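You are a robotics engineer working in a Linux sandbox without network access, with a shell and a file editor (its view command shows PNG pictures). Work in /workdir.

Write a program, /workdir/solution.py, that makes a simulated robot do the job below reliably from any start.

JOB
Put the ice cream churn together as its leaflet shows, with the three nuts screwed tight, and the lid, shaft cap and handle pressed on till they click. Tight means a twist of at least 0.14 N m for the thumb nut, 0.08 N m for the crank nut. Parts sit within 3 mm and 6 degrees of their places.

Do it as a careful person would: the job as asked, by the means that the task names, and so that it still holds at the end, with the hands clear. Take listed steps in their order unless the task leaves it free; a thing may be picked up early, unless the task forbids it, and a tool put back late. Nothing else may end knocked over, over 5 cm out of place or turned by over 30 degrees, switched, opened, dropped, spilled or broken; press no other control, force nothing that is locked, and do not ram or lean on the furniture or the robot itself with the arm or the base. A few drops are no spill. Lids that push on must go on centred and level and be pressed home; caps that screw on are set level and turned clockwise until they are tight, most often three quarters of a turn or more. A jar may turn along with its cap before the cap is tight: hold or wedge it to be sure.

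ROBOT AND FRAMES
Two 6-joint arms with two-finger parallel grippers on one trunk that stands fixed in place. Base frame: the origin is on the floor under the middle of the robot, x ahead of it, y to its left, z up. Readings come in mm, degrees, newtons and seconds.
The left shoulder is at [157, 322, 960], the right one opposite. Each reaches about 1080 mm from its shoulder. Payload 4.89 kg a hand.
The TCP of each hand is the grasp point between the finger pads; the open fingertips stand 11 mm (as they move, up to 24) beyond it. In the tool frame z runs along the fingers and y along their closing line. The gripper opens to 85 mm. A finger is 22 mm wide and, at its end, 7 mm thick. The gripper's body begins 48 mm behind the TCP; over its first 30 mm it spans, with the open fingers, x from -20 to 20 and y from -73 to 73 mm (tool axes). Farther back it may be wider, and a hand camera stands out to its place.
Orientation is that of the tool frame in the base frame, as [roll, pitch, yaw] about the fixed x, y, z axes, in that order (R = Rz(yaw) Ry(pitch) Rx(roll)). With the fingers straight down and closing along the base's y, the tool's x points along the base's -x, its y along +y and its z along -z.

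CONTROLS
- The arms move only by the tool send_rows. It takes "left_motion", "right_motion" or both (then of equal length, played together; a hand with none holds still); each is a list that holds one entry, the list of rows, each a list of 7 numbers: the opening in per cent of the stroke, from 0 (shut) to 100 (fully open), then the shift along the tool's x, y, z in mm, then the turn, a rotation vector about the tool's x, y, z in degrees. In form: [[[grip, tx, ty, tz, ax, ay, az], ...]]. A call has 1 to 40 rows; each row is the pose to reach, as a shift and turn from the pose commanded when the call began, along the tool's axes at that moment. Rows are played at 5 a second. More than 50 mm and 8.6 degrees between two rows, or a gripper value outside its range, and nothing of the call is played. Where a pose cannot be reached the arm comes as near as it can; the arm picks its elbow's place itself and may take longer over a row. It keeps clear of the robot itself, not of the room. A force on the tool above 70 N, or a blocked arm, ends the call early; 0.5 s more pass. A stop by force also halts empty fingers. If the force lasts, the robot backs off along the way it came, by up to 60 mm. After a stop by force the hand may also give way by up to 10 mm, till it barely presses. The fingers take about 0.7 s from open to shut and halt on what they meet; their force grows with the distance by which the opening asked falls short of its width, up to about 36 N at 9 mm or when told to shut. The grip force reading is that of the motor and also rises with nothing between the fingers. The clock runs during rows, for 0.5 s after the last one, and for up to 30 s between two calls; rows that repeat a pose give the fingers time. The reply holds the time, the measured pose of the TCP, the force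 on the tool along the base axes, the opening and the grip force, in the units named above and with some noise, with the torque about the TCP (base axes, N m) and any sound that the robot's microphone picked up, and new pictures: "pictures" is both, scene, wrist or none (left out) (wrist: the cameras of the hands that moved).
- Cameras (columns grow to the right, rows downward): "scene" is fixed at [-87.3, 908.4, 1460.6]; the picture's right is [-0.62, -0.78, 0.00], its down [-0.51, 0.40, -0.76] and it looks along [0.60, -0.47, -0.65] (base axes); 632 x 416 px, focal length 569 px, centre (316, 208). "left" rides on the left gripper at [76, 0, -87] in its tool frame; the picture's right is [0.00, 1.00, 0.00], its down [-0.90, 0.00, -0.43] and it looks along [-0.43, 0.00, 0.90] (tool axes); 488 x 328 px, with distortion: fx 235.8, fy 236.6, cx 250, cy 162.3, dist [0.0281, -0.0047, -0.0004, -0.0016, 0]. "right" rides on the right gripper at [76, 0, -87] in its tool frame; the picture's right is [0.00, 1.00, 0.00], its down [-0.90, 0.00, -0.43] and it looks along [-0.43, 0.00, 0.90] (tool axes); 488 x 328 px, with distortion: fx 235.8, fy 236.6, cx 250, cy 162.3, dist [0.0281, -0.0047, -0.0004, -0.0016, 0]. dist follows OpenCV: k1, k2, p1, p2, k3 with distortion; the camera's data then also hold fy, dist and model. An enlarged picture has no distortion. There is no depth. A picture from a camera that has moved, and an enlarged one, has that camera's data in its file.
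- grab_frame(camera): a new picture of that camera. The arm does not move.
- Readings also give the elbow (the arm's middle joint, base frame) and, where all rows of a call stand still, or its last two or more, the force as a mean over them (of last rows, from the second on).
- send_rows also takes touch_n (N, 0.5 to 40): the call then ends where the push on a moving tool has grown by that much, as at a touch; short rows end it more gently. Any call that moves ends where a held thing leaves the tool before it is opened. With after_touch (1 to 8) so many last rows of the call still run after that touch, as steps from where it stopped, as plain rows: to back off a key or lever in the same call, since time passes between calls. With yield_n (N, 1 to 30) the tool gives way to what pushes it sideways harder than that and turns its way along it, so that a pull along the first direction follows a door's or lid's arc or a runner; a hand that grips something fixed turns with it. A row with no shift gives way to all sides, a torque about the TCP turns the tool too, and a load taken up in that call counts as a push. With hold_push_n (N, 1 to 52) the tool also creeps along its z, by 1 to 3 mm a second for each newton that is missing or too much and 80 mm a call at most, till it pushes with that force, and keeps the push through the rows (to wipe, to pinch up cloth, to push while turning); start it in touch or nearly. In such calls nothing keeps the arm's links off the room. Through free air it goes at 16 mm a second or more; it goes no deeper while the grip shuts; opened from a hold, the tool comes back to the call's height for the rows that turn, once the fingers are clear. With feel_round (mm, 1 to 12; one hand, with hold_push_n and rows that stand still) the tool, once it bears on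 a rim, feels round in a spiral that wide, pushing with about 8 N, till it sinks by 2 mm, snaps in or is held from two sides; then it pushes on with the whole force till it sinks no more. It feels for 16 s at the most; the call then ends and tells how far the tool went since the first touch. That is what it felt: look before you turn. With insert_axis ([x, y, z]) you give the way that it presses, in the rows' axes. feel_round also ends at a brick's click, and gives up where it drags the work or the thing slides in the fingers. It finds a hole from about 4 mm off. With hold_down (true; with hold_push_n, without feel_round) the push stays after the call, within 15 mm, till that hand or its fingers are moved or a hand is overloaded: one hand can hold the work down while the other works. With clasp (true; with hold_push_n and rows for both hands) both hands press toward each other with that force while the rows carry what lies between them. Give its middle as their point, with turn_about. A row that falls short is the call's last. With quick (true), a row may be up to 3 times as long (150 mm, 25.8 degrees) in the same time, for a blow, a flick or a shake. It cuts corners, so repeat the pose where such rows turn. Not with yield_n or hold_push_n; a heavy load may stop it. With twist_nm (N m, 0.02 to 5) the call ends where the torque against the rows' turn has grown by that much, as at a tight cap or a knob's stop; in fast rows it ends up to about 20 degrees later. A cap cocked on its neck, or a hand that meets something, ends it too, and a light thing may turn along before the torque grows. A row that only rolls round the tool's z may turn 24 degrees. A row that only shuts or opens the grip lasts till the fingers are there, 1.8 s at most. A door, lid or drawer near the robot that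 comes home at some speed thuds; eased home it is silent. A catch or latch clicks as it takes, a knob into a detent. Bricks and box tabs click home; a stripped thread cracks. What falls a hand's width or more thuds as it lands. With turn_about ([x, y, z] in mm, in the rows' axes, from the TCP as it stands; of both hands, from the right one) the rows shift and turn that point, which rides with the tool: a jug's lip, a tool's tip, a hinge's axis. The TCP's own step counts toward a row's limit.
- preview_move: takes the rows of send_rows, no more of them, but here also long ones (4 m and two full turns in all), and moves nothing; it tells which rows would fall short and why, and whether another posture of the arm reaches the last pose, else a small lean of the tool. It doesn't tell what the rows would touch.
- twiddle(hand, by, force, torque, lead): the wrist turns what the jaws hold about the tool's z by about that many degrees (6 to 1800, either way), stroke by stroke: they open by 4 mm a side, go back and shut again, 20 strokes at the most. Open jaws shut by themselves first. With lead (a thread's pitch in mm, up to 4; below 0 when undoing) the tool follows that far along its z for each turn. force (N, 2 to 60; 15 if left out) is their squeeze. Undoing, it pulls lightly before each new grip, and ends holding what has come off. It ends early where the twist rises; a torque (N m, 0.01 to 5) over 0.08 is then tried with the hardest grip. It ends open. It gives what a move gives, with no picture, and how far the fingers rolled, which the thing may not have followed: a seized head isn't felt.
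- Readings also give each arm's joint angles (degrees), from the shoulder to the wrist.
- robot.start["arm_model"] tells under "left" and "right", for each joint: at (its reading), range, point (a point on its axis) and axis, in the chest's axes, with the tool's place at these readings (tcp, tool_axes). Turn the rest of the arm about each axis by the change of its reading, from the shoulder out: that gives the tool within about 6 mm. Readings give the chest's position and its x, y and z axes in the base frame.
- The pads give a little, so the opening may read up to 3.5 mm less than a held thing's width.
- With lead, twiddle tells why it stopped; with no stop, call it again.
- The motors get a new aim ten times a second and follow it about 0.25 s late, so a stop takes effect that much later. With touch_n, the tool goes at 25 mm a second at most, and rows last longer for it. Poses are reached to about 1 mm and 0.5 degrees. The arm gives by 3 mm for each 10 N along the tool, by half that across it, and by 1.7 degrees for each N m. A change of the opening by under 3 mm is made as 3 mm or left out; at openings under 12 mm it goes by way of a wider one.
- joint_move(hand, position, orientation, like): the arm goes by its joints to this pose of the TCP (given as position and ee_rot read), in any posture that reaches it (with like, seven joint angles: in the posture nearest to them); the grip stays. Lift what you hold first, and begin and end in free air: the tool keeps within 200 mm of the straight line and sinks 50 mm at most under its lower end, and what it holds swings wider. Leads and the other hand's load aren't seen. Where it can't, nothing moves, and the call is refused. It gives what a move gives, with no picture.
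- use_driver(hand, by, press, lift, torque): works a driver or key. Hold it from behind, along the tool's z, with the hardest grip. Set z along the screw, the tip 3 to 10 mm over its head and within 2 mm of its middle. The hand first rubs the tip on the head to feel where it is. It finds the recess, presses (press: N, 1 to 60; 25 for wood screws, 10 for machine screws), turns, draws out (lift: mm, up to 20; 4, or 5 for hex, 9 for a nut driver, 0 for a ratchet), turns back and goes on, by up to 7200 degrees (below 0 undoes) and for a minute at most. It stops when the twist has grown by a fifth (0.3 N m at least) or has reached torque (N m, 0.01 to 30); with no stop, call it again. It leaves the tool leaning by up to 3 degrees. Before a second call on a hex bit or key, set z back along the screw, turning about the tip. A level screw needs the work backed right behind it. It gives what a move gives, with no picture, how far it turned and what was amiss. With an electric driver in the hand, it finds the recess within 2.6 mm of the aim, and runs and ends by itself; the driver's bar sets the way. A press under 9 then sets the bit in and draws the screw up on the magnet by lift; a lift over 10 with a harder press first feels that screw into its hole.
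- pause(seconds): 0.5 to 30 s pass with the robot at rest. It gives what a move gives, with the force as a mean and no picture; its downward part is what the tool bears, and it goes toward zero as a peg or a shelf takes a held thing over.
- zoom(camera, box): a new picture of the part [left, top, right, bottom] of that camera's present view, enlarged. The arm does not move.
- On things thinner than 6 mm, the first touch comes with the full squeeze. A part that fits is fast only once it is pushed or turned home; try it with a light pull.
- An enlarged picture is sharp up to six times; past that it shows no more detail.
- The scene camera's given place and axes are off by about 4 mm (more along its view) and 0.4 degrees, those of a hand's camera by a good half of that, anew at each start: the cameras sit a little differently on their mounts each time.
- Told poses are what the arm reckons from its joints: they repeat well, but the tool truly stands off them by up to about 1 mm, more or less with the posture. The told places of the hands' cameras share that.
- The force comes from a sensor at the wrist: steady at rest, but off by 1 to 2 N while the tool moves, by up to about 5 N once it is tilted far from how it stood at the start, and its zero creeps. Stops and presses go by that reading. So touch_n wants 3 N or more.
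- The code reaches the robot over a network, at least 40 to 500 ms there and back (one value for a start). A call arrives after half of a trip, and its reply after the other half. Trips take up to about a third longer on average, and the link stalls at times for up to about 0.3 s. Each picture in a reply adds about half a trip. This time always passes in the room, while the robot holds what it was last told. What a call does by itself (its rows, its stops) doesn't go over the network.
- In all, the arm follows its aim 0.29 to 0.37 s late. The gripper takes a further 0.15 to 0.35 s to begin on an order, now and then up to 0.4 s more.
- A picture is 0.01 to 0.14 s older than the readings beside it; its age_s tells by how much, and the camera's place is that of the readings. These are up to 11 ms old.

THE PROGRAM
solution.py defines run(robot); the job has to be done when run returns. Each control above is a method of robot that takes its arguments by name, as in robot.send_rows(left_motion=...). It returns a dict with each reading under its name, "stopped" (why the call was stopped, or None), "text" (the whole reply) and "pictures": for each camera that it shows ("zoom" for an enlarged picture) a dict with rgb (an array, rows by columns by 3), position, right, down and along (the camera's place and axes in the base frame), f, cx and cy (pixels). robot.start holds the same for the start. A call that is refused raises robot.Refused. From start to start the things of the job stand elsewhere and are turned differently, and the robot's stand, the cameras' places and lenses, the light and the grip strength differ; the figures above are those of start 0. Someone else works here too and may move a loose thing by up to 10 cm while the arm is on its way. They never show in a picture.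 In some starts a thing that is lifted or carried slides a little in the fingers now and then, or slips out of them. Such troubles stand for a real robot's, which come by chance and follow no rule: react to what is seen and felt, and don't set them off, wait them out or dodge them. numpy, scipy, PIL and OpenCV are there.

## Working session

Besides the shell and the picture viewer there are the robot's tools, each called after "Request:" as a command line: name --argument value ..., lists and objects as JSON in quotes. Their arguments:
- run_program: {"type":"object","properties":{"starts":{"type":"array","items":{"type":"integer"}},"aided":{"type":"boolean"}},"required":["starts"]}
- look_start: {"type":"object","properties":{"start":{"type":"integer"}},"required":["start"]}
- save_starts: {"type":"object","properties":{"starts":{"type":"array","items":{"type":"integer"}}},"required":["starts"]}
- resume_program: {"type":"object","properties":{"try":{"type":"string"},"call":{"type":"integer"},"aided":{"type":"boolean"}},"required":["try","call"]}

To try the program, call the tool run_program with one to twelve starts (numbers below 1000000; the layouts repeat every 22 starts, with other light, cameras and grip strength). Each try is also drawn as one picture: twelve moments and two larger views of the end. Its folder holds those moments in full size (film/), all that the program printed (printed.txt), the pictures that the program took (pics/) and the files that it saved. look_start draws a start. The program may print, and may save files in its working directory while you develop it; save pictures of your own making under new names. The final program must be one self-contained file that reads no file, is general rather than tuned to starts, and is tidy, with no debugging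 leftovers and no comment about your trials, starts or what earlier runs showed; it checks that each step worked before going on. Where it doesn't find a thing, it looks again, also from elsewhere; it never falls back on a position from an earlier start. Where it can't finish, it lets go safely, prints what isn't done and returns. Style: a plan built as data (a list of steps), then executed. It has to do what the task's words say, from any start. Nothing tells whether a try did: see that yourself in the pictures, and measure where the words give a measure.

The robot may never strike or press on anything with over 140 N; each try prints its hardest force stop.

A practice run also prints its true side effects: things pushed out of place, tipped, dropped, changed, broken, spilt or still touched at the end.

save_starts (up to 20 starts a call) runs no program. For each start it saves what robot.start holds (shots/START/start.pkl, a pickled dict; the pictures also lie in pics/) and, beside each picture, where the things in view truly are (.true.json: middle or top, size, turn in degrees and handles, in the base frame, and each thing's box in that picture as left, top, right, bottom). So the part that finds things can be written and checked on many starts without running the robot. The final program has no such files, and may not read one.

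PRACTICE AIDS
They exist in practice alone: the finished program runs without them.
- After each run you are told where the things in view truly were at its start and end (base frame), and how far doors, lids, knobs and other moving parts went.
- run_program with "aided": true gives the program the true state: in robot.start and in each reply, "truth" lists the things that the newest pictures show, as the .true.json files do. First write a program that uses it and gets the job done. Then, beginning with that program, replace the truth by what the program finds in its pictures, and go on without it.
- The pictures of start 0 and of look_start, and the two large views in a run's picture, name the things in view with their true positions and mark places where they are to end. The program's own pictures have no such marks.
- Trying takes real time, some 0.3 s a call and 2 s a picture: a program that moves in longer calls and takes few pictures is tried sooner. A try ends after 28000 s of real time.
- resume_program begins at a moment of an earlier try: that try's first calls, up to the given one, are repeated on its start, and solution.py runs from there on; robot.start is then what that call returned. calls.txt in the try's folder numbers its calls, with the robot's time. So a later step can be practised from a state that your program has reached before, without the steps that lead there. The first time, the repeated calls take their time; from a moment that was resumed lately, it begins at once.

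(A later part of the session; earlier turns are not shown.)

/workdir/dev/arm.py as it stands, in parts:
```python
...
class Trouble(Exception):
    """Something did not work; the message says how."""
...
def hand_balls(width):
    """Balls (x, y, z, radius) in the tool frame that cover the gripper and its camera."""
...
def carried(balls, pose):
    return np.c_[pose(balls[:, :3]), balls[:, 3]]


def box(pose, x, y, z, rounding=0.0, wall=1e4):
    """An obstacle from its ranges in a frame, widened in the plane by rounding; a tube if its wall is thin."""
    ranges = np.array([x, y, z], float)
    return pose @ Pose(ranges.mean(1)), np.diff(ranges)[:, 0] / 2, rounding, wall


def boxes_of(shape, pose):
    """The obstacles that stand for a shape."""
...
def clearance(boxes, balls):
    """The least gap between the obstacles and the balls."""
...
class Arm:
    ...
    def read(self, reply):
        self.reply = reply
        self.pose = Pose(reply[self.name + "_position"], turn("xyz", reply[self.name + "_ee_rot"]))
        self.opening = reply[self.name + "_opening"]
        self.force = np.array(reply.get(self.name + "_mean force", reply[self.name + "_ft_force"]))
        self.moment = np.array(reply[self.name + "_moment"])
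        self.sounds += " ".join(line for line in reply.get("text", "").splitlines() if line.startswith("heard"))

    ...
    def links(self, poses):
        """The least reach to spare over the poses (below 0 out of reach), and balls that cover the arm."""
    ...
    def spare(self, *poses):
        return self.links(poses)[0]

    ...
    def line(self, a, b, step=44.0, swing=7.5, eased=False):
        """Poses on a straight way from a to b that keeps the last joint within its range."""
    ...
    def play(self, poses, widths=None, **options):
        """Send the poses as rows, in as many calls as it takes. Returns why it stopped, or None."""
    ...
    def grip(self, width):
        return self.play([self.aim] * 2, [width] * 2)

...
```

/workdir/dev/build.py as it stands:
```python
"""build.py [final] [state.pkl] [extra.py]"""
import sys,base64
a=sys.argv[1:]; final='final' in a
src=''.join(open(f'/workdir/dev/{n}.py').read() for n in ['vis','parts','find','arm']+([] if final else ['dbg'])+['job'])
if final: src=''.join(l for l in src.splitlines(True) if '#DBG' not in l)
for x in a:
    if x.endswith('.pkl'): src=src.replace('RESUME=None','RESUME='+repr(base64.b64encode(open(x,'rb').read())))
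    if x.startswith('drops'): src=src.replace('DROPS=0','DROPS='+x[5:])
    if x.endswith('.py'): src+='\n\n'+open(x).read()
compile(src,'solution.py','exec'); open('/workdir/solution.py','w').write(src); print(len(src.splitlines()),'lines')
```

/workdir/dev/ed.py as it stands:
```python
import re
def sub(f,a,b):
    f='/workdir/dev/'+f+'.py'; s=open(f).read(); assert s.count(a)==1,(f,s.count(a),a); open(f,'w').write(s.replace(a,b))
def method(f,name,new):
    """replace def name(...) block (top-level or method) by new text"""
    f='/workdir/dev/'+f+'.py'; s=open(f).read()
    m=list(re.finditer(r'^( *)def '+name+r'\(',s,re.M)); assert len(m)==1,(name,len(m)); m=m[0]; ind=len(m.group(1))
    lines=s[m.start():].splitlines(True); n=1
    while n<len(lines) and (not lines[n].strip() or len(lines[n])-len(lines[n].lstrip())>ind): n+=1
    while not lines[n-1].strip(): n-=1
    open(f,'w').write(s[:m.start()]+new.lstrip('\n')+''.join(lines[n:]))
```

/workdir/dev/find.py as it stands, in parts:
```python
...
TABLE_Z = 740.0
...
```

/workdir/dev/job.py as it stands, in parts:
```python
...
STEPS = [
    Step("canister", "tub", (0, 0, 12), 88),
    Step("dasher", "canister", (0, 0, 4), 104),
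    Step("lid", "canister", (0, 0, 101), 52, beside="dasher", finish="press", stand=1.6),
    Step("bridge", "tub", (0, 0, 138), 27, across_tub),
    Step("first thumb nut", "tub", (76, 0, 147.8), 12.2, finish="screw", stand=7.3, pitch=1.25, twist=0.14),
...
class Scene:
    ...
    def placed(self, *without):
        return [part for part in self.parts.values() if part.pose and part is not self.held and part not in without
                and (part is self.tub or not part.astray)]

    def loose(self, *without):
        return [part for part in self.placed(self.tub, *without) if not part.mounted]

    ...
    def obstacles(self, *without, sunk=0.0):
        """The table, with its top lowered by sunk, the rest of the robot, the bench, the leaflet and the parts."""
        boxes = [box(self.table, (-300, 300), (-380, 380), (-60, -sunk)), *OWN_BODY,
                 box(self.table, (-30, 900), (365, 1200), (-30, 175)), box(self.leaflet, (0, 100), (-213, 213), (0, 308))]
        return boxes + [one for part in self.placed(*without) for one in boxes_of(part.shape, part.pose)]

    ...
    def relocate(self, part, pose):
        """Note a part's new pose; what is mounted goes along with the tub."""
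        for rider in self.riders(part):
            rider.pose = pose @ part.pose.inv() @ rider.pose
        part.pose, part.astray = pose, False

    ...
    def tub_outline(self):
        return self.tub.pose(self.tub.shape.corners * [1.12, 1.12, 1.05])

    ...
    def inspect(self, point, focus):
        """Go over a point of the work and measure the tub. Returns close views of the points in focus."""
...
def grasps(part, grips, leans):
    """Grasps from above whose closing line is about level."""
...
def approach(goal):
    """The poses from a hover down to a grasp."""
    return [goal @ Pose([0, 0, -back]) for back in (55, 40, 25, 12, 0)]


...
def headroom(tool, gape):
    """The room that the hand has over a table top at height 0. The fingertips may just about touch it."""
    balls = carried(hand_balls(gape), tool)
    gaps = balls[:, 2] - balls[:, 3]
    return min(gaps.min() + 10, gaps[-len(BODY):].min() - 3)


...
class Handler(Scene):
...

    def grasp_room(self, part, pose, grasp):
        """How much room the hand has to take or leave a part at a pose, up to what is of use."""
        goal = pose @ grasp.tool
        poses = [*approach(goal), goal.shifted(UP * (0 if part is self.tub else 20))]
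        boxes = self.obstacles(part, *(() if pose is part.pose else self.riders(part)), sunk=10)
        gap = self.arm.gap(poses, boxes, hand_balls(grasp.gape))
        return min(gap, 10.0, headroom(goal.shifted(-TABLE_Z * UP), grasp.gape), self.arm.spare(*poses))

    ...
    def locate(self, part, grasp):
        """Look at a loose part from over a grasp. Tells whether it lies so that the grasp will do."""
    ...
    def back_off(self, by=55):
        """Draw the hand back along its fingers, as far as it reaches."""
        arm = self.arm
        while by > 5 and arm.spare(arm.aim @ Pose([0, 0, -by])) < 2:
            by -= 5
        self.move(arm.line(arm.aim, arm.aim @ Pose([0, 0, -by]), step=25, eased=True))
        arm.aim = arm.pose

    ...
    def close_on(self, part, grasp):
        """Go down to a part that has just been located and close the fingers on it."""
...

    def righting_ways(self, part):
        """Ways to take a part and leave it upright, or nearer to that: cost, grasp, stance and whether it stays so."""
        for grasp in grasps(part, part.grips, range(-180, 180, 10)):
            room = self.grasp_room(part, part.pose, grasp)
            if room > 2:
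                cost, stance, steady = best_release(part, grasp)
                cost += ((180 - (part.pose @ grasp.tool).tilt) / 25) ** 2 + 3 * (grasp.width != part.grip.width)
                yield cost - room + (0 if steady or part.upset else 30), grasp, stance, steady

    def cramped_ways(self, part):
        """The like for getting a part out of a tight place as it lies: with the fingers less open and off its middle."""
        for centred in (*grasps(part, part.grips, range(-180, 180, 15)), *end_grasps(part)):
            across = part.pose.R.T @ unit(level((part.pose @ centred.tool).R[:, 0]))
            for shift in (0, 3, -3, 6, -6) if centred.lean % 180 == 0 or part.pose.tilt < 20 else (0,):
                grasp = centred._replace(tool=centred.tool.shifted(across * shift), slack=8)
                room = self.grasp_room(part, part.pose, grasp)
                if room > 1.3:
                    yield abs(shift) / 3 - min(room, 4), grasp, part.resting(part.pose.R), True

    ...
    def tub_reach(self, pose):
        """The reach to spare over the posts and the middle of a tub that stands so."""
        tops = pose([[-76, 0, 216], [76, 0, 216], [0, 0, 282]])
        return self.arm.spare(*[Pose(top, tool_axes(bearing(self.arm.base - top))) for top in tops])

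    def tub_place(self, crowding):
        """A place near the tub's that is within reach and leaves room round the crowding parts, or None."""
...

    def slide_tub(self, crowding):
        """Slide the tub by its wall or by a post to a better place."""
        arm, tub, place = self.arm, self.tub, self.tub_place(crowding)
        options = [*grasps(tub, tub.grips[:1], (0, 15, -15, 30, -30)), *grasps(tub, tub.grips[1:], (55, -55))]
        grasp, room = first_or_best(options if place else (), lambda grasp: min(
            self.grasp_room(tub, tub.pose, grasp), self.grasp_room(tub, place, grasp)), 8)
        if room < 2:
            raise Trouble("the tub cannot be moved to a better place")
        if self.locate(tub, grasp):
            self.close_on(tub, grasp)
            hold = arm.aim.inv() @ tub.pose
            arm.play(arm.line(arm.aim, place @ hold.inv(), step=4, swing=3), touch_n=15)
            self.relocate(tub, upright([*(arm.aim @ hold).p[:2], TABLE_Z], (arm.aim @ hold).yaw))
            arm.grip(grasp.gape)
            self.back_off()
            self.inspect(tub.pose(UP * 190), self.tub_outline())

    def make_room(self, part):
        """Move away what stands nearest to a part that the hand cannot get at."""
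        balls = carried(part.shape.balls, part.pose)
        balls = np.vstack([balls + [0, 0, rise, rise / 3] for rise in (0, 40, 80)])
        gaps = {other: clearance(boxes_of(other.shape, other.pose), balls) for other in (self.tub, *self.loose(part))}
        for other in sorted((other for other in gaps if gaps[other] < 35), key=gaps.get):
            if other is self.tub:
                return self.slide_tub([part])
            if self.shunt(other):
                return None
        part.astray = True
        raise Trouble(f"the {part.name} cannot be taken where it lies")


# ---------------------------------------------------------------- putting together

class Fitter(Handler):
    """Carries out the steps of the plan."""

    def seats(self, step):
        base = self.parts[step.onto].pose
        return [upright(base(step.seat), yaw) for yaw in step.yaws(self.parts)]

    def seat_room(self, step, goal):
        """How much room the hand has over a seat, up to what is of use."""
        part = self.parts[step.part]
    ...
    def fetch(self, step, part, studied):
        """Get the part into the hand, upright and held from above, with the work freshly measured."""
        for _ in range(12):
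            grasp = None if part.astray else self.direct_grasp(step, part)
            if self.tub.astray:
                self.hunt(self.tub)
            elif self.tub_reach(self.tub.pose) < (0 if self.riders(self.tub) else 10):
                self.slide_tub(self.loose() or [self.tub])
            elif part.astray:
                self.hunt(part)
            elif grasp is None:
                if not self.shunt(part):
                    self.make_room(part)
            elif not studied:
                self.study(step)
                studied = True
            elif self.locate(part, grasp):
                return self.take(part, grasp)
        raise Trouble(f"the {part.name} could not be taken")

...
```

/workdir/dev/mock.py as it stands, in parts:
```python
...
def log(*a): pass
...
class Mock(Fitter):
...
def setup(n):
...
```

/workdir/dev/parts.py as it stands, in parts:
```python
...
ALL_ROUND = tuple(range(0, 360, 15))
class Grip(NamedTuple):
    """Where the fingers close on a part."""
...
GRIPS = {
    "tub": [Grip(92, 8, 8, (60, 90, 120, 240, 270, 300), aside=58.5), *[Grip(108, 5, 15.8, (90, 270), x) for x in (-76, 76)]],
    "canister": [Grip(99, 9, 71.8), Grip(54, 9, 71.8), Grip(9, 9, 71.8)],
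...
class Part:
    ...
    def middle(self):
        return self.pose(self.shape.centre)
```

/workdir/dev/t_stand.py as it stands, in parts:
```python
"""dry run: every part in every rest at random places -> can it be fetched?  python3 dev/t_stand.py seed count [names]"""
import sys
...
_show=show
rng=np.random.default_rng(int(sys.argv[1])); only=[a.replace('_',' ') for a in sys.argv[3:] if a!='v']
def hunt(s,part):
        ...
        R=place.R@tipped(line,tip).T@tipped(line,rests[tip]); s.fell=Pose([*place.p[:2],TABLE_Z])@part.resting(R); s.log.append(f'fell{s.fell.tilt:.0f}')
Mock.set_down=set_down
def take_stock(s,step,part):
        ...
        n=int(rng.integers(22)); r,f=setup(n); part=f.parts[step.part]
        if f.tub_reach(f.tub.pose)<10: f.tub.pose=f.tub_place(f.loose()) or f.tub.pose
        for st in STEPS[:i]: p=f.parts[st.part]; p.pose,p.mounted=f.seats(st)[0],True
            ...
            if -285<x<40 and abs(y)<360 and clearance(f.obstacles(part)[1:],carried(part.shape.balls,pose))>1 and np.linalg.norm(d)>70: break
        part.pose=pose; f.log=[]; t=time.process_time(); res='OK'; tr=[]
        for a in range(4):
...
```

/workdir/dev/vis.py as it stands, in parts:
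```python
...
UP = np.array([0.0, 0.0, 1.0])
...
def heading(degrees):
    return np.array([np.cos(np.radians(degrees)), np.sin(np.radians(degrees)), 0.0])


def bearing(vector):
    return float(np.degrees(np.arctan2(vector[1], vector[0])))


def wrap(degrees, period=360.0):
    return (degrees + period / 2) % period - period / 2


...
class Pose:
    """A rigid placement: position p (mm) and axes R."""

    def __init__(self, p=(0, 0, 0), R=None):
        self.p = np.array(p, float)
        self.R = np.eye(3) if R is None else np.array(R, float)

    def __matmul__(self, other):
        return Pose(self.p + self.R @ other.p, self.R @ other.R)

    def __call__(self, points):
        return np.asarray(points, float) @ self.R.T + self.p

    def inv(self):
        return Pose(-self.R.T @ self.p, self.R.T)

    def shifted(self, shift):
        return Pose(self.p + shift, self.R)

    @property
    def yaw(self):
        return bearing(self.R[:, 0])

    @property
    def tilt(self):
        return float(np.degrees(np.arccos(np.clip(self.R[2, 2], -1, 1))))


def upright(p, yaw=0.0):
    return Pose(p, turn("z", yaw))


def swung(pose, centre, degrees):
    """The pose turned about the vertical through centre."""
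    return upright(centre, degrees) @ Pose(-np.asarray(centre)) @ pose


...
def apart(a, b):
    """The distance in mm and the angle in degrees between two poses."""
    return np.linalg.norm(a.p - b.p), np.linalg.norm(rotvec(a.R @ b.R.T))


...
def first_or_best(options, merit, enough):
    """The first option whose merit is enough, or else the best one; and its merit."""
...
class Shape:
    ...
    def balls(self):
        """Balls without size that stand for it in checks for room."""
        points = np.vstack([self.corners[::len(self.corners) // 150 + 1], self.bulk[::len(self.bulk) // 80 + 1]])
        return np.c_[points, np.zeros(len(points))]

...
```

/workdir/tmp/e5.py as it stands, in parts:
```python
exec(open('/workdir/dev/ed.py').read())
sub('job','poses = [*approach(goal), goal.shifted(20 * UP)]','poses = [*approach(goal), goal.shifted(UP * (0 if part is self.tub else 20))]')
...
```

```bash
cd /workdir; python3 - <<'E'
s=open('dev/t_stand.py').read()
s=s.replace("only=[a.replace('_',' ') for a in sys.argv[3:] if a!='v']","only=[a.replace('_',' ') for a in sys.argv[3:] if a not in('v','foot','wall')]")
s=s.replace("        part.pose=pose; f.log=[]","""        if 'foot' in sys.argv or 'wall' in sys.argv:
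            for _ in range(50):
                if 'foot' in sys.argv: p0=f.leaflet([0,rng.uniform(-200,200),0])-120*heading(f.leaflet.yaw); way=heading(f.leaflet.yaw); target=[box(f.leaflet,(0,3),(-210,210),(0,304))]
                else: way=heading(rng.uniform(0,360)); p0=f.tub.pose.p-190*way; target=boxes_of(f.tub.shape,f.tub.pose)
                pose=upright([*p0[:2],TABLE_Z],rng.uniform(0,360))@part.rests[j]
                while clearance(target,carried(part.shape.balls,pose))>0.5: pose=pose.shifted(way*.5)
                if clearance(f.obstacles(part)[1:],carried(part.shape.balls,pose))>-.3: break
            x,y,_=f.table.inv()(pose.p); d=pose.p-f.tub.pose.p
        part.pose=pose; f.log=[]""")
open('dev/t_stand.py','w').write(s)
E
(timeout 570 python3 dev/t_stand.py 1 1 foot first_thumb_nut large_gear shaft_cap small_gear crank_nut handle crank > tmp/m1.txt 2>&1 & timeout 570 python3 dev/t_stand.py 2 1 wall first_thumb_nut large_gear shaft_cap small_gear crank_nut handle crank > tmp/m2.txt 2>&1; wait); cut -c1-260 tmp/m1.txt tmp/m2.txt
```

```text
FAIL 10 first thumb nut (0, 0) x82 y-38 r838 dtub147 cpu76 small gear/20 >0 hunt hunt hunt ['the first thumb nut cannot be taken where it ']
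FAIL 11 first thumb nut (90, 0) x100 y9 r922 dtub185 cpu7 second thumb nut >0 hunt hunt hunt ['the first thumb nut cannot be taken where it ']
FAIL 8 shaft cap (0, 0) x65 y87 r651 dtub92 cpu39  ['the tub cannot be moved to a better place']
OK 4 shaft cap (180, 0) x59 y-217 r846 dtub214 cpu8 P/50 >92 fell90 hunt P/40 >12 fell0 hunt P []
FAIL 21 small gear (102, 18) x62 y13 r824 dtub79 cpu8 tub/55* DRAG from [708.  44. 740.] tub/55* DRAG from [683.  69. 740.] tub/55* DRAG from [659.  62. 740.] hunt hunt hunt ['the small gear cannot be taken where it lies']
FAIL 16 small gear (180, 0) x76 y-119 r649 dtub163 cpu8 crank >0 hunt hunt hunt ['the small gear cannot be taken where it lies']
FAIL 19 crank (169, 0) x81 y12 r886 dtub161 cpu22 P/11* >109 P/41* >109 P/41* >109 P/41* >109 P/41* >109 P/41* >109 P/41* >109 P/41* >109 P/41* >109 P/41* >109 P/41* >109 P/41* >10 ['the crank could not be taken']
FAIL 4 crank (98, 90) x5 y-72 r797 dtub85 cpu9 tub/55* DRAG from [649.   5. 740.] tub/55* DRAG from [649.  40. 740.] tub/55* DRAG from [673.  46. 740.] tub/55* DRAG from [697.   ['the crank cannot be taken where it lies']
FAIL 3 crank (98, -90) x21 y-60 r821 dtub104 cpu11 tub/55* DRAG from [695.  30. 740.] tub/55* DRAG from [673.  42. 740.] tub/55* DRAG from [697.  49. 740.] tub/55* DRAG from [722.   ['the crank cannot be taken where it lies']
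OK 21 crank nut (0, 0) x75 y-47 r825 dtub109 cpu48 tub/55* DRAG from [708.  44. 740.] tub/55* DRAG from [732.  50. 740.] tub/55* DRAG from [708.  57. 740.] P >0 P []
FAIL 14 crank nut (90, 0) x73 y-117 r657 dtub183 cpu3 hunt hunt hunt ['the crank nut cannot be taken where it lies']
OK 18 crank nut (180, 0) x56 y-41 r856 dtub124 cpu31 tub/55* DRAG from [702.  26. 740.] tub/55* DRAG from [726.  32. 740.] tub/55* DRAG from [750.  39. 740.] P >180 P/40 >90 P/40 >8 f []
FAIL 21 crank nut (135, 0) x75 y-89 r820 dtub138 cpu1 hunt hunt hunt ['the crank nut cannot be taken where it lies']
OK 16 handle (180, 0) x74 y-177 r656 dtub214 cpu14 P >180 P/50 >92 fell82 hunt P/42 >0 P []
12 of 22
FAIL 5 first thumb nut (90, 0) x-14 y-49 r801 dtub74 cpu8  ['the tub cannot be moved to a better place']
OK 15 shaft cap (180, 0) x-136 y-93 r729 dtub74 cpu13 tub/55* DRAG from [730.  -5. 740.] P/40 >90 P/50 >4 fell0 hunt P []
OK 6 small gear (102, 90) x-136 y-3 r452 dtub99 cpu4 tub/55* DRAG from [599. 501. 740.] P/8* >103 P/13* >36 fell0 hunt P []
FAIL 14 small gear (180, 0) x29 y-0 r601 dtub88 cpu9 tub/55* DRAG from [586. 435. 740.] tub/55* DRAG from [547. 458. 740.] hunt hunt hunt ['the small gear cannot be taken where it lies']
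OK 21 crank nut (180, 0) x-64 y-42 r690 dtub76 cpu15 tub/55* DRAG from [708.  44. 740.] P/40 >90 P/40 >8 fell0 hunt P []
OK 15 crank nut (135, 0) x1 y-149 r851 dtub78 cpu10 tub/55* DRAG from [730.  -5. 740.] tub/55* DRAG from [741.  39. 740.] P/5 >90 P/40 >8 fell0 hunt P []
OK 3 handle (180, 0) x7 y14 r821 dtub84 cpu15 tub/55* DRAG from [695.  30. 740.] P/50 >92 fell82 hunt P/12 >16 fell0 hunt P []
20 of 22
```

```bash
cd /workdir; cat > tmp/e.py <<'E'
exec(open('/workdir/dev/ed.py').read())
method('job','grasp_room','''
    def grasp_room(self, part, pose, grasp, without=()):
        """How much room the hand has to take or leave a part at a pose, up to what is of use."""
        goal = pose @ grasp.tool
        poses = [*approach(goal), goal.shifted(UP * (0 if part is self.tub else 20))]
        gap = self.arm.gap(poses, self.obstacles(part, *without, sunk=10), hand_balls(grasp.gape))
        return min(gap, 10.0, headroom(goal.shifted(-TABLE_Z * UP), grasp.gape), self.arm.spare(*poses))
''')
sub('job','def righting_ways(self, part):','def righting_ways(self, part, without=()):')
sub('job','def cramped_ways(self, part):','def cramped_ways(self, part, without=()):')
sub('job','''            room = self.grasp_room(part, part.pose, grasp)
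            if room > 2:
                cost, stance''','''            room = self.grasp_room(part, part.pose, grasp, without)
            if room > 2:
                cost, stance''')
sub('job','''                room = self.grasp_room(part, part.pose, grasp)
                if room > 1.3:''','''                room = self.grasp_room(part, part.pose, grasp, without)
                if room > 1.3:''')
method('job','tub_places' if 0 else 'tub_place','''
    def tub_places(self, space):
        """Places near the tub's that are within reach, the best first: those that leave most room round some balls."""
        tub, riders = self.tub, self.riders(self.tub)
        boxes, work = self.obstacles(tub, *riders)[1:], [one for part in (tub, *riders) for one in boxes_of(part.shape, part.pose)]

        def rim_gap(point):
            return clearance(boxes, np.array([[*(point + UP * z), 58 + z / 20] for z in (10, 70)]))

        def possible(pose):
            x, y, _ = self.table.inv()(pose.p)
            swept = (rim_gap(tub.pose.p + (pose.p - tub.pose.p) * share) for share in (0.4, 0.7, 1))
            return -200 < x < 0 and abs(y) < 250 and self.tub_reach(pose) > 18 and min(swept) >= min(4, rim_gap(tub.pose.p))

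        def merit(pose):
            distance, angle = apart(pose, tub.pose)
            return min(clearance(work, carried(space, tub.pose @ pose.inv())), 30) - distance / 4 - angle / 10

        places = (swung(tub.pose, tub.pose.p, angle).shifted(reach * heading(way)) for angle in (0, 25, -25)
                  for reach in (25, 35, 45, 60, 80, 110, 140) for way in range(0, 360, 15))
        return sorted(filter(possible, places), key=merit, reverse=True)
''')
method('job','slide_tub','''
    def slide_tub(self, space):
        """Slide the tub by its wall or by a post to a better place, away from some balls."""
        arm, tub = self.arm, self.tub
        options = [*grasps(tub, tub.grips[:1], (0, 15, -15, 30, -30)), *grasps(tub, tub.grips[1:], (55, -55))]
        options = [(room, grasp) for grasp in options for room in [self.grasp_room(tub, tub.pose, grasp)] if room > 2]
        for place in self.tub_places(space)[:60]:
            way, room = first_or_best(options, lambda way: min(way[0], self.grasp_room(tub, place, way[1], self.riders(tub))), 8)
            if room > 2:
                break
        else:
            raise Trouble("the tub cannot be moved to a better place")
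        grasp = way[1]
        if self.locate(tub, grasp):
            self.close_on(tub, grasp)
            hold = arm.aim.inv() @ tub.pose
            arm.play(arm.line(arm.aim, place @ hold.inv(), step=4, swing=3), touch_n=15)
            self.relocate(tub, upright([*(arm.aim @ hold).p[:2], TABLE_Z], (arm.aim @ hold).yaw))
            arm.grip(grasp.gape)
            self.back_off()
            self.inspect(tub.pose(UP * 190), self.tub_outline())
''')
method('job','make_room','''
    def make_room(self, part):
        """Move away what keeps the hand from a part."""
        others, options = self.placed(part) if part.on_table else self.loose(part), []
        for _, grasp, *_ in (*self.righting_ways(part, others), *self.cramped_ways(part, others)):
            poses = approach(part.pose @ grasp.tool)
            space = np.vstack([*(carried(hand_balls(grasp.gape), pose) for pose in poses[::2]), *self.arm.links(poses[::4])[1]])
            gaps = {other: clearance(boxes_of(other.shape, other.pose), space) for other in others}
            blockers = {self.tub if other.mounted else other for other in others if gaps[other] < 4}
            if blockers:
                cost = 15 * len(blockers) + 20 * (self.tub in blockers) - min(gaps.values()) / 2
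                options.append((cost - 3 * self.grasp_room(part, part.pose, grasp, others), blockers, space))
        stuck = set()
        for _, blockers, space in sorted(options, key=lambda option: option[0]):
            other = min(blockers, key=lambda other: other.shape.size)
            if blockers & stuck:
                continue
            if other is self.tub:
                return self.slide_tub(space)
            if self.shunt(other):
                return None
            stuck.add(other)
        part.astray = True
        raise Trouble(f"the {part.name} cannot be taken where it lies")
''')
sub('job','self.slide_tub(self.loose() or [self.tub])','self.slide_tub(np.array([[*other.middle[:2], TABLE_Z + 85, other.shape.size / 2] for other in self.loose() or [self.tub]]))')
open('/workdir/dev/parts.py','a').write('''
    @property
    def on_table(self):
        return self.pose(self.shape.corners)[:, 2].min() < TABLE_Z + 5
''')
s=open('/workdir/dev/t_stand.py').read()
s=s.replace("f.tub.pose=f.tub_place(f.loose()) or f.tub.pose","f.tub.pose=f.tub_places(np.array([[*o.middle,o.shape.size/2] for o in f.loose()]))[0]")
s=s.replace("                pose=upright([*p0[:2],TABLE_Z],rng.uniform(0,360))@part.rests[j]\n","                pose=upright([*p0[:2],TABLE_Z],bearing(way)+rng.choice([90,-90])+rng.normal(0,6) if rng.uniform()<.5 else rng.uniform(0,360))@part.rests[j]\n")
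s=s.replace("Mock.set_down=set_down","""_sd2=set_down
def set_down(s,place):
    part=s.held; _sd2(s,place); now=getattr(s,'fell',None) or place
    if part.kind in('crank','bridge'):
        rest=max(part.rests,key=lambda r:r.R[2]@now.R[2])
        if rest.R[2]@now.R[2]<.995: s.fell=max((upright([*place.p[:2],TABLE_Z],y)@rest for y in range(0,360,5)),key=lambda p:np.trace(p.R.T@now.R)); part.astray=True; s.log.append(f'snap{rest.tilt:.0f}'); s.force=1
_sh=Mock.shunt
def shunt(s,part):
    r=_sh(s,part)
    if getattr(s,'force',0): part.astray=True; s.force=0
    return r
Mock.shunt=shunt
Mock.set_down=set_down""")
s=s.replace("part.pose=pose; f.log=[]","part.pose=pose; part.upset=True; f.log=[]")
open('/workdir/dev/t_stand.py','w').write(s)
E
python3 tmp/e.py; sed -n '/^def first_or_best/,/^def /p' dev/vis.py; (timeout 570 python3 dev/t_stand.py 1 1 foot first_thumb_nut large_gear shaft_cap small_gear crank_nut handle crank > tmp/m1.txt 2>&1 & timeout 570 python3 dev/t_stand.py 2 1 wall first_thumb_nut large_gear shaft_cap small_gear crank_nut handle crank > tmp/m2.txt 2>&1; wait); cut -c1-260 tmp/m1.txt tmp/m2.txt
```

```text
def first_or_best(options, merit, enough):
    """The first option whose merit is enough, or else the best one; and its merit."""
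    best = (None, -np.inf)
    for option in options:
        best = max(best, (option, merit(option)), key=lambda pair: pair[1])
        if best[1] >= enough:
            break
    return best


def ball(centre, radius):
FAIL 11 first thumb nut (90, 0) x100 y-75 r903 dtub189 cpu4 hunt hunt hunt ['the first thumb nut cannot be taken where it ']
OK 2 shaft cap (180, 0) x57 y52 r862 dtub119 cpu18 tub/55* DRAG from [637. -73. 740.] P >180 P/40 >90 P/30 >24 fell0 hunt P []
FAIL 6 small gear (180, 0) x75 y207 r720 dtub253 cpu7 hunt hunt hunt ['the small gear cannot be taken where it lies']
OK 18 crank (169, 0) x2 y-58 r800 dtub94 cpu7 tub/55* DRAG from [702.  26. 740.] P/12 >109 snap98 hunt P/48* >8 fell0 hunt P []
FAIL 7 crank (98, 90) x21 y-78 r815 dtub113 cpu1 hunt hunt hunt ['the crank cannot be taken where it lies']
FAIL 8 crank (98, -90) x9 y-242 r612 dtub317 cpu1 hunt hunt hunt ['the crank cannot be taken where it lies']
FAIL 8 crank nut (0, 0) x64 y68 r646 dtub90 cpu49  ['the tub cannot be moved to a better place']
OK 4 crank nut (90, 0) x63 y-183 r849 dtub191 cpu7 tub/55* DRAG from [649.   5. 740.] P/30* >90 P/40 >8 fell0 hunt P []
OK 16 crank nut (180, 0) x74 y-116 r647 dtub155 cpu11 P >180 P/40 >90 P/50 >4 fell0 hunt P []
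FAIL 12 crank nut (135, 0) x98 y138 r912 dtub185 cpu1 hunt hunt hunt ['the crank nut cannot be taken where it lies']
OK 1 handle (180, 0) x80 y21 r880 dtub120 cpu14 tub/55* DRAG from [646. -77. 740.] P/40 >88 fell82 hunt P/22 >16 fell0 hunt P []
16 of 22
OK 1 shaft cap (180, 0) x-14 y59 r792 dtub74 cpu17 tub/55* DRAG from [646. -77. 740.] P/40 >90 P/10 >40 fell0 hunt P []
FAIL 8 small gear (180, 0) x-91 y113 r507 dtub87 cpu6 hunt hunt hunt ['the small gear cannot be taken where it lies']
OK 10 crank (98, 90) x-65 y-144 r680 dtub138 cpu4 tub/55* DRAG from [662.  57. 740.] P/22* >90 snap98 hunt P/48* >8 fell0 hunt P []
FAIL 8 crank (98, -90) x-50 y134 r552 dtub68 cpu5  ['the tub cannot be moved to a better place']
OK 1 crank nut (180, 0) x-101 y-28 r695 dtub76 cpu16 tub/55* DRAG from [646. -77. 740.] P/40 >90 P/40 >8 fell0 hunt P []
OK 15 crank nut (135, 0) x-0 y-148 r849 dtub76 cpu7 tub/55* DRAG from [730.  -5. 740.] P/25 >90 P/40 >8 fell0 hunt P []
OK 6 handle (180, 0) x-114 y-26 r469 dtub84 cpu17 tub/55* DRAG from [599. 501. 740.] P/50 >92 fell82 hunt P/42 >0 P []
20 of 22
```

```bash
cd /workdir; cat > tmp/t5.py <<'E'
import sys
exec(open('/workdir/dev/mock.py').read())
for n in range(22):
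  r,f=setup(n); out=[]
  if f.tub_reach(f.tub.pose)<10: f.tub.pose=f.tub_places(np.array([[*o.middle,o.shape.size/2] for o in f.loose()]))[0]
  for i,st in enumerate(STEPS):
    if i in (0,4,6,9,10,11):
        tub=f.tub; options = [*grasps(tub, tub.grips[:1], (0, 15, -15, 30, -30)), *grasps(tub, tub.grips[1:], (55, -55))]
        rooms=[f.grasp_room(tub,tub.pose,g) for g in options]
        out.append(f'{i}:{sum(x>2 for x in rooms)}/{len(rooms)}')
    p=f.parts[st.part]; p.pose,p.mounted=f.seats(st)[0],True
  print(n,out,f.table.inv()(f.tub.pose.p)[:2].round(),round(wrap(f.tub.pose.yaw-f.table.yaw,180)))
E
python3 tmp/t5.py
```

```text
0 ['0:12/12', '4:4/12', '6:4/12', '9:4/12', '10:4/12', '11:4/12'] [ -46. -130.] 65
1 ['0:6/12', '4:1/12', '6:1/12', '9:1/12', '10:1/12', '11:1/12'] [-29. -13.] 13
2 ['0:9/12', '4:2/12', '6:2/12', '9:2/12', '10:2/12', '11:2/12'] [-39. -18.] -3
3 ['0:10/12', '4:2/12', '6:2/12', '9:2/12', '10:2/12', '11:2/12'] [-66.  -6.] -90
4 ['0:9/12', '4:2/12', '6:2/12', '9:2/12', '10:2/12', '11:2/12'] [-76. -51.] 3
5 ['0:10/12', '4:2/12', '6:2/12', '9:2/12', '10:2/12', '11:2/12'] [-33.  22.] -83
6 ['0:12/12', '4:4/12', '6:4/12', '9:4/12', '10:4/12', '11:4/12'] [-39. -15.] -86
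7 ['0:11/12', '4:4/12', '6:4/12', '9:4/12', '10:4/12', '11:4/12'] [-55.   5.] -89
8 ['0:8/12', '4:0/12', '6:0/12', '9:0/12', '10:0/12', '11:0/12'] [-26.  72.] -2
9 ['0:9/12', '4:2/12', '6:2/12', '9:2/12', '10:2/12', '11:2/12'] [-19.   1.] 67
10 ['0:12/12', '4:4/12', '6:4/12', '9:4/12', '10:4/12', '11:4/12'] [-62.  -7.] 89
11 ['0:12/12', '4:4/12', '6:4/12', '9:4/12', '10:4/12', '11:4/12'] [-82. -24.] -85
12 ['0:10/12', '4:2/12', '6:2/12', '9:2/12', '10:2/12', '11:2/12'] [-33.   8.] 86
13 ['0:9/12', '4:2/12', '6:2/12', '9:2/12', '10:2/12', '11:2/12'] [-92. -47.] 11
14 ['0:12/12', '4:4/12', '6:4/12', '9:4/12', '10:4/12', '11:4/12'] [-46.  21.] 88
15 ['0:7/12', '4:2/12', '6:2/12', '9:2/12', '10:2/12', '11:2/12'] [ -65. -111.] 14
16 ['0:12/12', '4:4/12', '6:4/12', '9:4/12', '10:4/12', '11:4/12'] [10. 24.] 89
17 ['0:8/12', '4:0/12', '6:0/12', '9:0/12', '10:0/12', '11:0/12'] [-59. -34.] 0
18 ['0:10/12', '4:2/12', '6:2/12', '9:2/12', '10:2/12', '11:2/12'] [-57.   4.] 90
19 ['0:6/12', '4:1/12', '6:1/12', '9:1/12', '10:1/12', '11:1/12'] [-39. -89.] 13
20 ['0:9/12', '4:2/12', '6:2/12', '9:2/12', '10:2/12', '11:2/12'] [-16. -38.] 73
21 ['0:10/12', '4:2/12', '6:2/12', '9:2/12', '10:2/12', '11:2/12'] [-16.  14.] 84
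```

```bash
cd /workdir; cat > tmp/t5.py <<'E'
import sys
exec(open('/workdir/dev/mock.py').read())
for n in (8,17,1,19):
  r,f=setup(n); out=[]
  for i,st in enumerate(STEPS[:10]): p=f.parts[st.part]; p.pose,p.mounted=f.seats(st)[0],True
  tub=f.tub
  G=[Grip(108,5,15.8,ALL_ROUND,x) for x in (-76,76)]
  for g in grasps(tub,G,(45,-45,55,-55,62,-62)):
      room=f.grasp_room(tub,tub.pose,g); goal=tub.pose@g.tool
      if room>2 or g.line==90: out.append(f'{np.sign(g.tool.p[0]):.0f},{g.line},{g.lean}:{room:.0f}/{f.arm.spare(*approach(goal)):.0f}')
  print(n,' '.join(out))
E
python3 tmp/t5.py
```

```text
8 -1,0,62:3/17 -1,0,-62:3/115 -1,15,-62:5/182 -1,30,-55:4/179 -1,30,-62:6/136 -1,45,-55:5/113 -1,45,-62:7/62 -1,60,-45:2/102 -1,60,-55:5/82 -1,60,-62:7/21 -1,75,-55:4/12 -1,90,45:-28/175 -1,90,-45:-0/5 -1,90,55:-38/135 -1,90,-55:-inf/-40 -1,90,-62:-inf/-61 -1,120,-45:2/6 -1,135,-55:5/21 -1,135,-62:7/23 -1,150,-55:4/74 -1,150,-62:6/78 -1,165,-62:5/53 -1,180,62:3/243 -1,180,-62:3/17 -1,195,62:5/235 -1,210,55:4/179 -1,210,62:6/136 -1,225,55:5/113 -1,225,62:7/62 -1,240,45:2/102 -1,240,55:5/82 -1,240,62:7/21 -1,255,55:4/12 -1,315,55:5/21 -1,315,62:7/23 -1,330,55:4/74 -1,330,62:6/78 -1,345,62:5/53 1,0,62:3/17 1,0,-62:3/130 1,15,62:5/31 1,30,55:4/143 1,90,45:-31/27 1,90,55:-inf/-15 1,90,62:-inf/-41 1,150,55:4/42 1,165,62:5/68 1,180,62:3/130 1,180,-62:3/17 1,195,-62:5/31 1,345,-62:5/68
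17 -1,0,62:3/17 -1,0,-62:3/125 -1,15,-62:5/197 -1,30,-55:4/165 -1,30,-62:6/120 -1,45,-55:5/103 -1,45,-62:7/49 -1,60,-45:2/132 -1,60,-55:5/81 -1,60,-62:7/18 -1,75,-55:4/43 -1,75,-62:6/21 -1,90,45:-28/144 -1,90,-45:-0/39 -1,90,55:-38/103 -1,90,-55:-inf/-0 -1,90,-62:-inf/-16 -1,120,-45:2/40 -1,120,-55:5/12 -1,120,-62:6/6 -1,135,-55:5/53 -1,135,-62:7/53 -1,150,-55:4/104 -1,150,-62:6/107 -1,165,-62:5/61 -1,180,62:3/214 -1,180,-62:3/17 -1,195,62:5/217 -1,210,55:4/165 -1,210,62:6/120 -1,225,55:5/103 -1,225,62:7/49 -1,240,45:2/132 -1,240,55:5/81 -1,240,62:7/18 -1,255,55:4/43 -1,255,62:6/21 -1,315,55:5/53 -1,315,62:7/38 -1,330,55:4/104 -1,330,62:6/107 -1,345,62:5/61 1,0,62:3/17 1,0,-62:3/99 1,15,62:5/29 1,30,55:4/123 1,30,62:6/87 1,60,45:2/47 1,90,45:-inf/-4 1,90,55:-inf/-46 1,90,62:-inf/-73 1,150,55:4/10 1,165,62:5/36 1,180,62:3/99 1,180,-62:3/17 1,195,-62:5/29 1,210,-55:4/123 1,210,-62:6/87 1,330,-55:4/10 1,345,-62:5/36
1 -1,0,62:3/52 -1,0,-62:3/75 -1,15,-62:5/24 -1,30,-55:4/84 -1,30,-62:6/18 -1,45,-55:5/139 -1,45,-62:7/68 -1,60,-45:2/228 -1,60,-55:5/200 -1,60,-62:7/192 -1,75,-55:4/187 -1,75,-62:6/178 -1,90,45:-inf/-37 -1,90,-45:-0/220 -1,90,55:-inf/-79 -1,90,-55:2/194 -1,90,-62:5/187 -1,105,-55:4/222 -1,105,-62:6/218 -1,120,-45:2/278 -1,120,-55:5/264 -1,120,-62:7/264 -1,135,-55:5/178 -1,135,-62:7/109 -1,150,-55:4/96 -1,150,-62:6/28 -1,165,-62:5/18 -1,180,62:3/75 -1,180,-62:3/52 -1,195,62:5/24 -1,210,55:4/84 -1,210,62:6/18 -1,225,55:5/139 -1,225,62:7/68 -1,240,45:2/228 -1,240,55:5/200 -1,240,62:7/192 -1,255,55:4/76 -1,255,62:6/55 -1,285,55:4/40 -1,285,62:6/24 -1,300,45:2/212 -1,300,55:5/180 -1,300,62:7/147 -1,315,55:5/178 -1,315,62:7/109 -1,330,55:4/96 -1,330,62:6/28 -1,345,62:5/18 1,0,-62:3/50 1,90,45:-inf/-186 1,90,55:-inf/-230 1,90,62:-inf/-257 1,180,62:3/50
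19 -1,0,62:3/51 -1,90,45:-inf/-70 -1,90,-45:-inf/-174 -1,90,55:-inf/-70 -1,90,-55:-inf/-217 -1,90,-62:-inf/-244 -1,180,-62:3/51 1,0,62:3/68 1,0,-62:3/61 1,15,62:5/21 1,30,55:4/86 1,30,62:6/20 1,45,55:5/149 1,45,62:7/77 1,60,45:2/213 1,60,55:5/185 1,60,62:7/175 1,75,55:4/60 1,75,62:6/41 1,90,45:-inf/-70 1,90,55:-inf/-70 1,90,62:-inf/-70 1,105,55:4/57 1,105,62:6/39 1,120,45:2/235 1,120,55:5/202 1,120,62:7/167 1,135,55:5/161 1,135,62:7/91 1,150,55:4/90 1,150,62:6/23 1,165,62:5/19 1,180,62:3/61 1,180,-62:3/68 1,195,-62:5/21 1,210,-55:4/86 1,210,-62:6/20 1,225,-55:5/149 1,225,-62:7/77 1,240,-45:2/213 1,240,-55:5/185 1,240,-62:7/177 1,255,-55:4/175 1,255,-62:6/166 1,270,-55:2/186 1,270,-62:5/179 1,285,-55:4/216 1,285,-62:6/213 1,300,-45:2/273 1,300,-55:5/260 1,300,-62:7/254 1,315,-55:5/161 1,315,-62:7/91 1,330,-55:4/90 1,330,-62:6/23 1,345,-62:5/19
```

```bash
cd /workdir; cat > tmp/e.py <<'E'
exec(open('/workdir/dev/ed.py').read())
sub('parts','*[Grip(108, 5, 15.8, (90, 270), x) for x in (-76, 76)]]','*[Grip(108, 5, 15.8, along=x) for x in (-76, 76)]]')
sub('job','*grasps(tub, tub.grips[1:], (55, -55))]','*grasps(tub, tub.grips[1:], (55, -55, 62, -62))]')
E
python3 tmp/e.py; python3 dev/mock.py 15 & python3 dev/t_stand.py 5 1 wall crank_nut shaft_cap v 2>&1 | grep -v '^>>' | cut -c1-200; wait; python3 dev/build.py
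```

```text
OK 14 shaft cap (0, 0) x8 y-28 r581 dtub73 cpu25 tub/62* DRAG from [586. 435. 740.] P/20 >0 P []
OK 0 shaft cap (90, 0) x-42 y-205 r579 dtub76 cpu7 P/30* >90 P/20 >20 fell0 hunt P []
OK 1 shaft cap (180, 0) x-102 y-11 r696 dtub74 cpu17 tub/62* DRAG from [646. -77. 740.] P/40 >90 P/50 >4 fell0 hunt P []
OK 15 crank nut (0, 0) x-131 y-78 r738 dtub74 cpu7 P/50 >0 P []
OK 21 crank nut (90, 0) x-25 y-49 r727 dtub65 cpu8 tub/62* DRAG from [708.  44. 740.] P/40 >8 fell0 hunt P []
OK 5 crank nut (180, 0) x-98 y56 r753 dtub76 cpu17 tub/62* DRAG from [775.  55. 740.] P/40 >90 P/40 >8 fell0 hunt P []
OK 15 crank nut (135, 0) x-30 y-46 r844 dtub76 cpu7 tub/62* DRAG from [730.  -5. 740.] P/35 >48 fell0 hunt P []
7 of 7
15 OK t808 calls389 pics170 carry10448 high1700 rise2534 cpu95 ['DRAG from [807.  16. 740.]', 'canister/10', 'dasher/30', 'lid/10', 'sw130', 'sw330', 'up1:crank:11s', 'crank nut/20', 'sw330', 'handle/42'] [730.  -5.]
2399 lines
```

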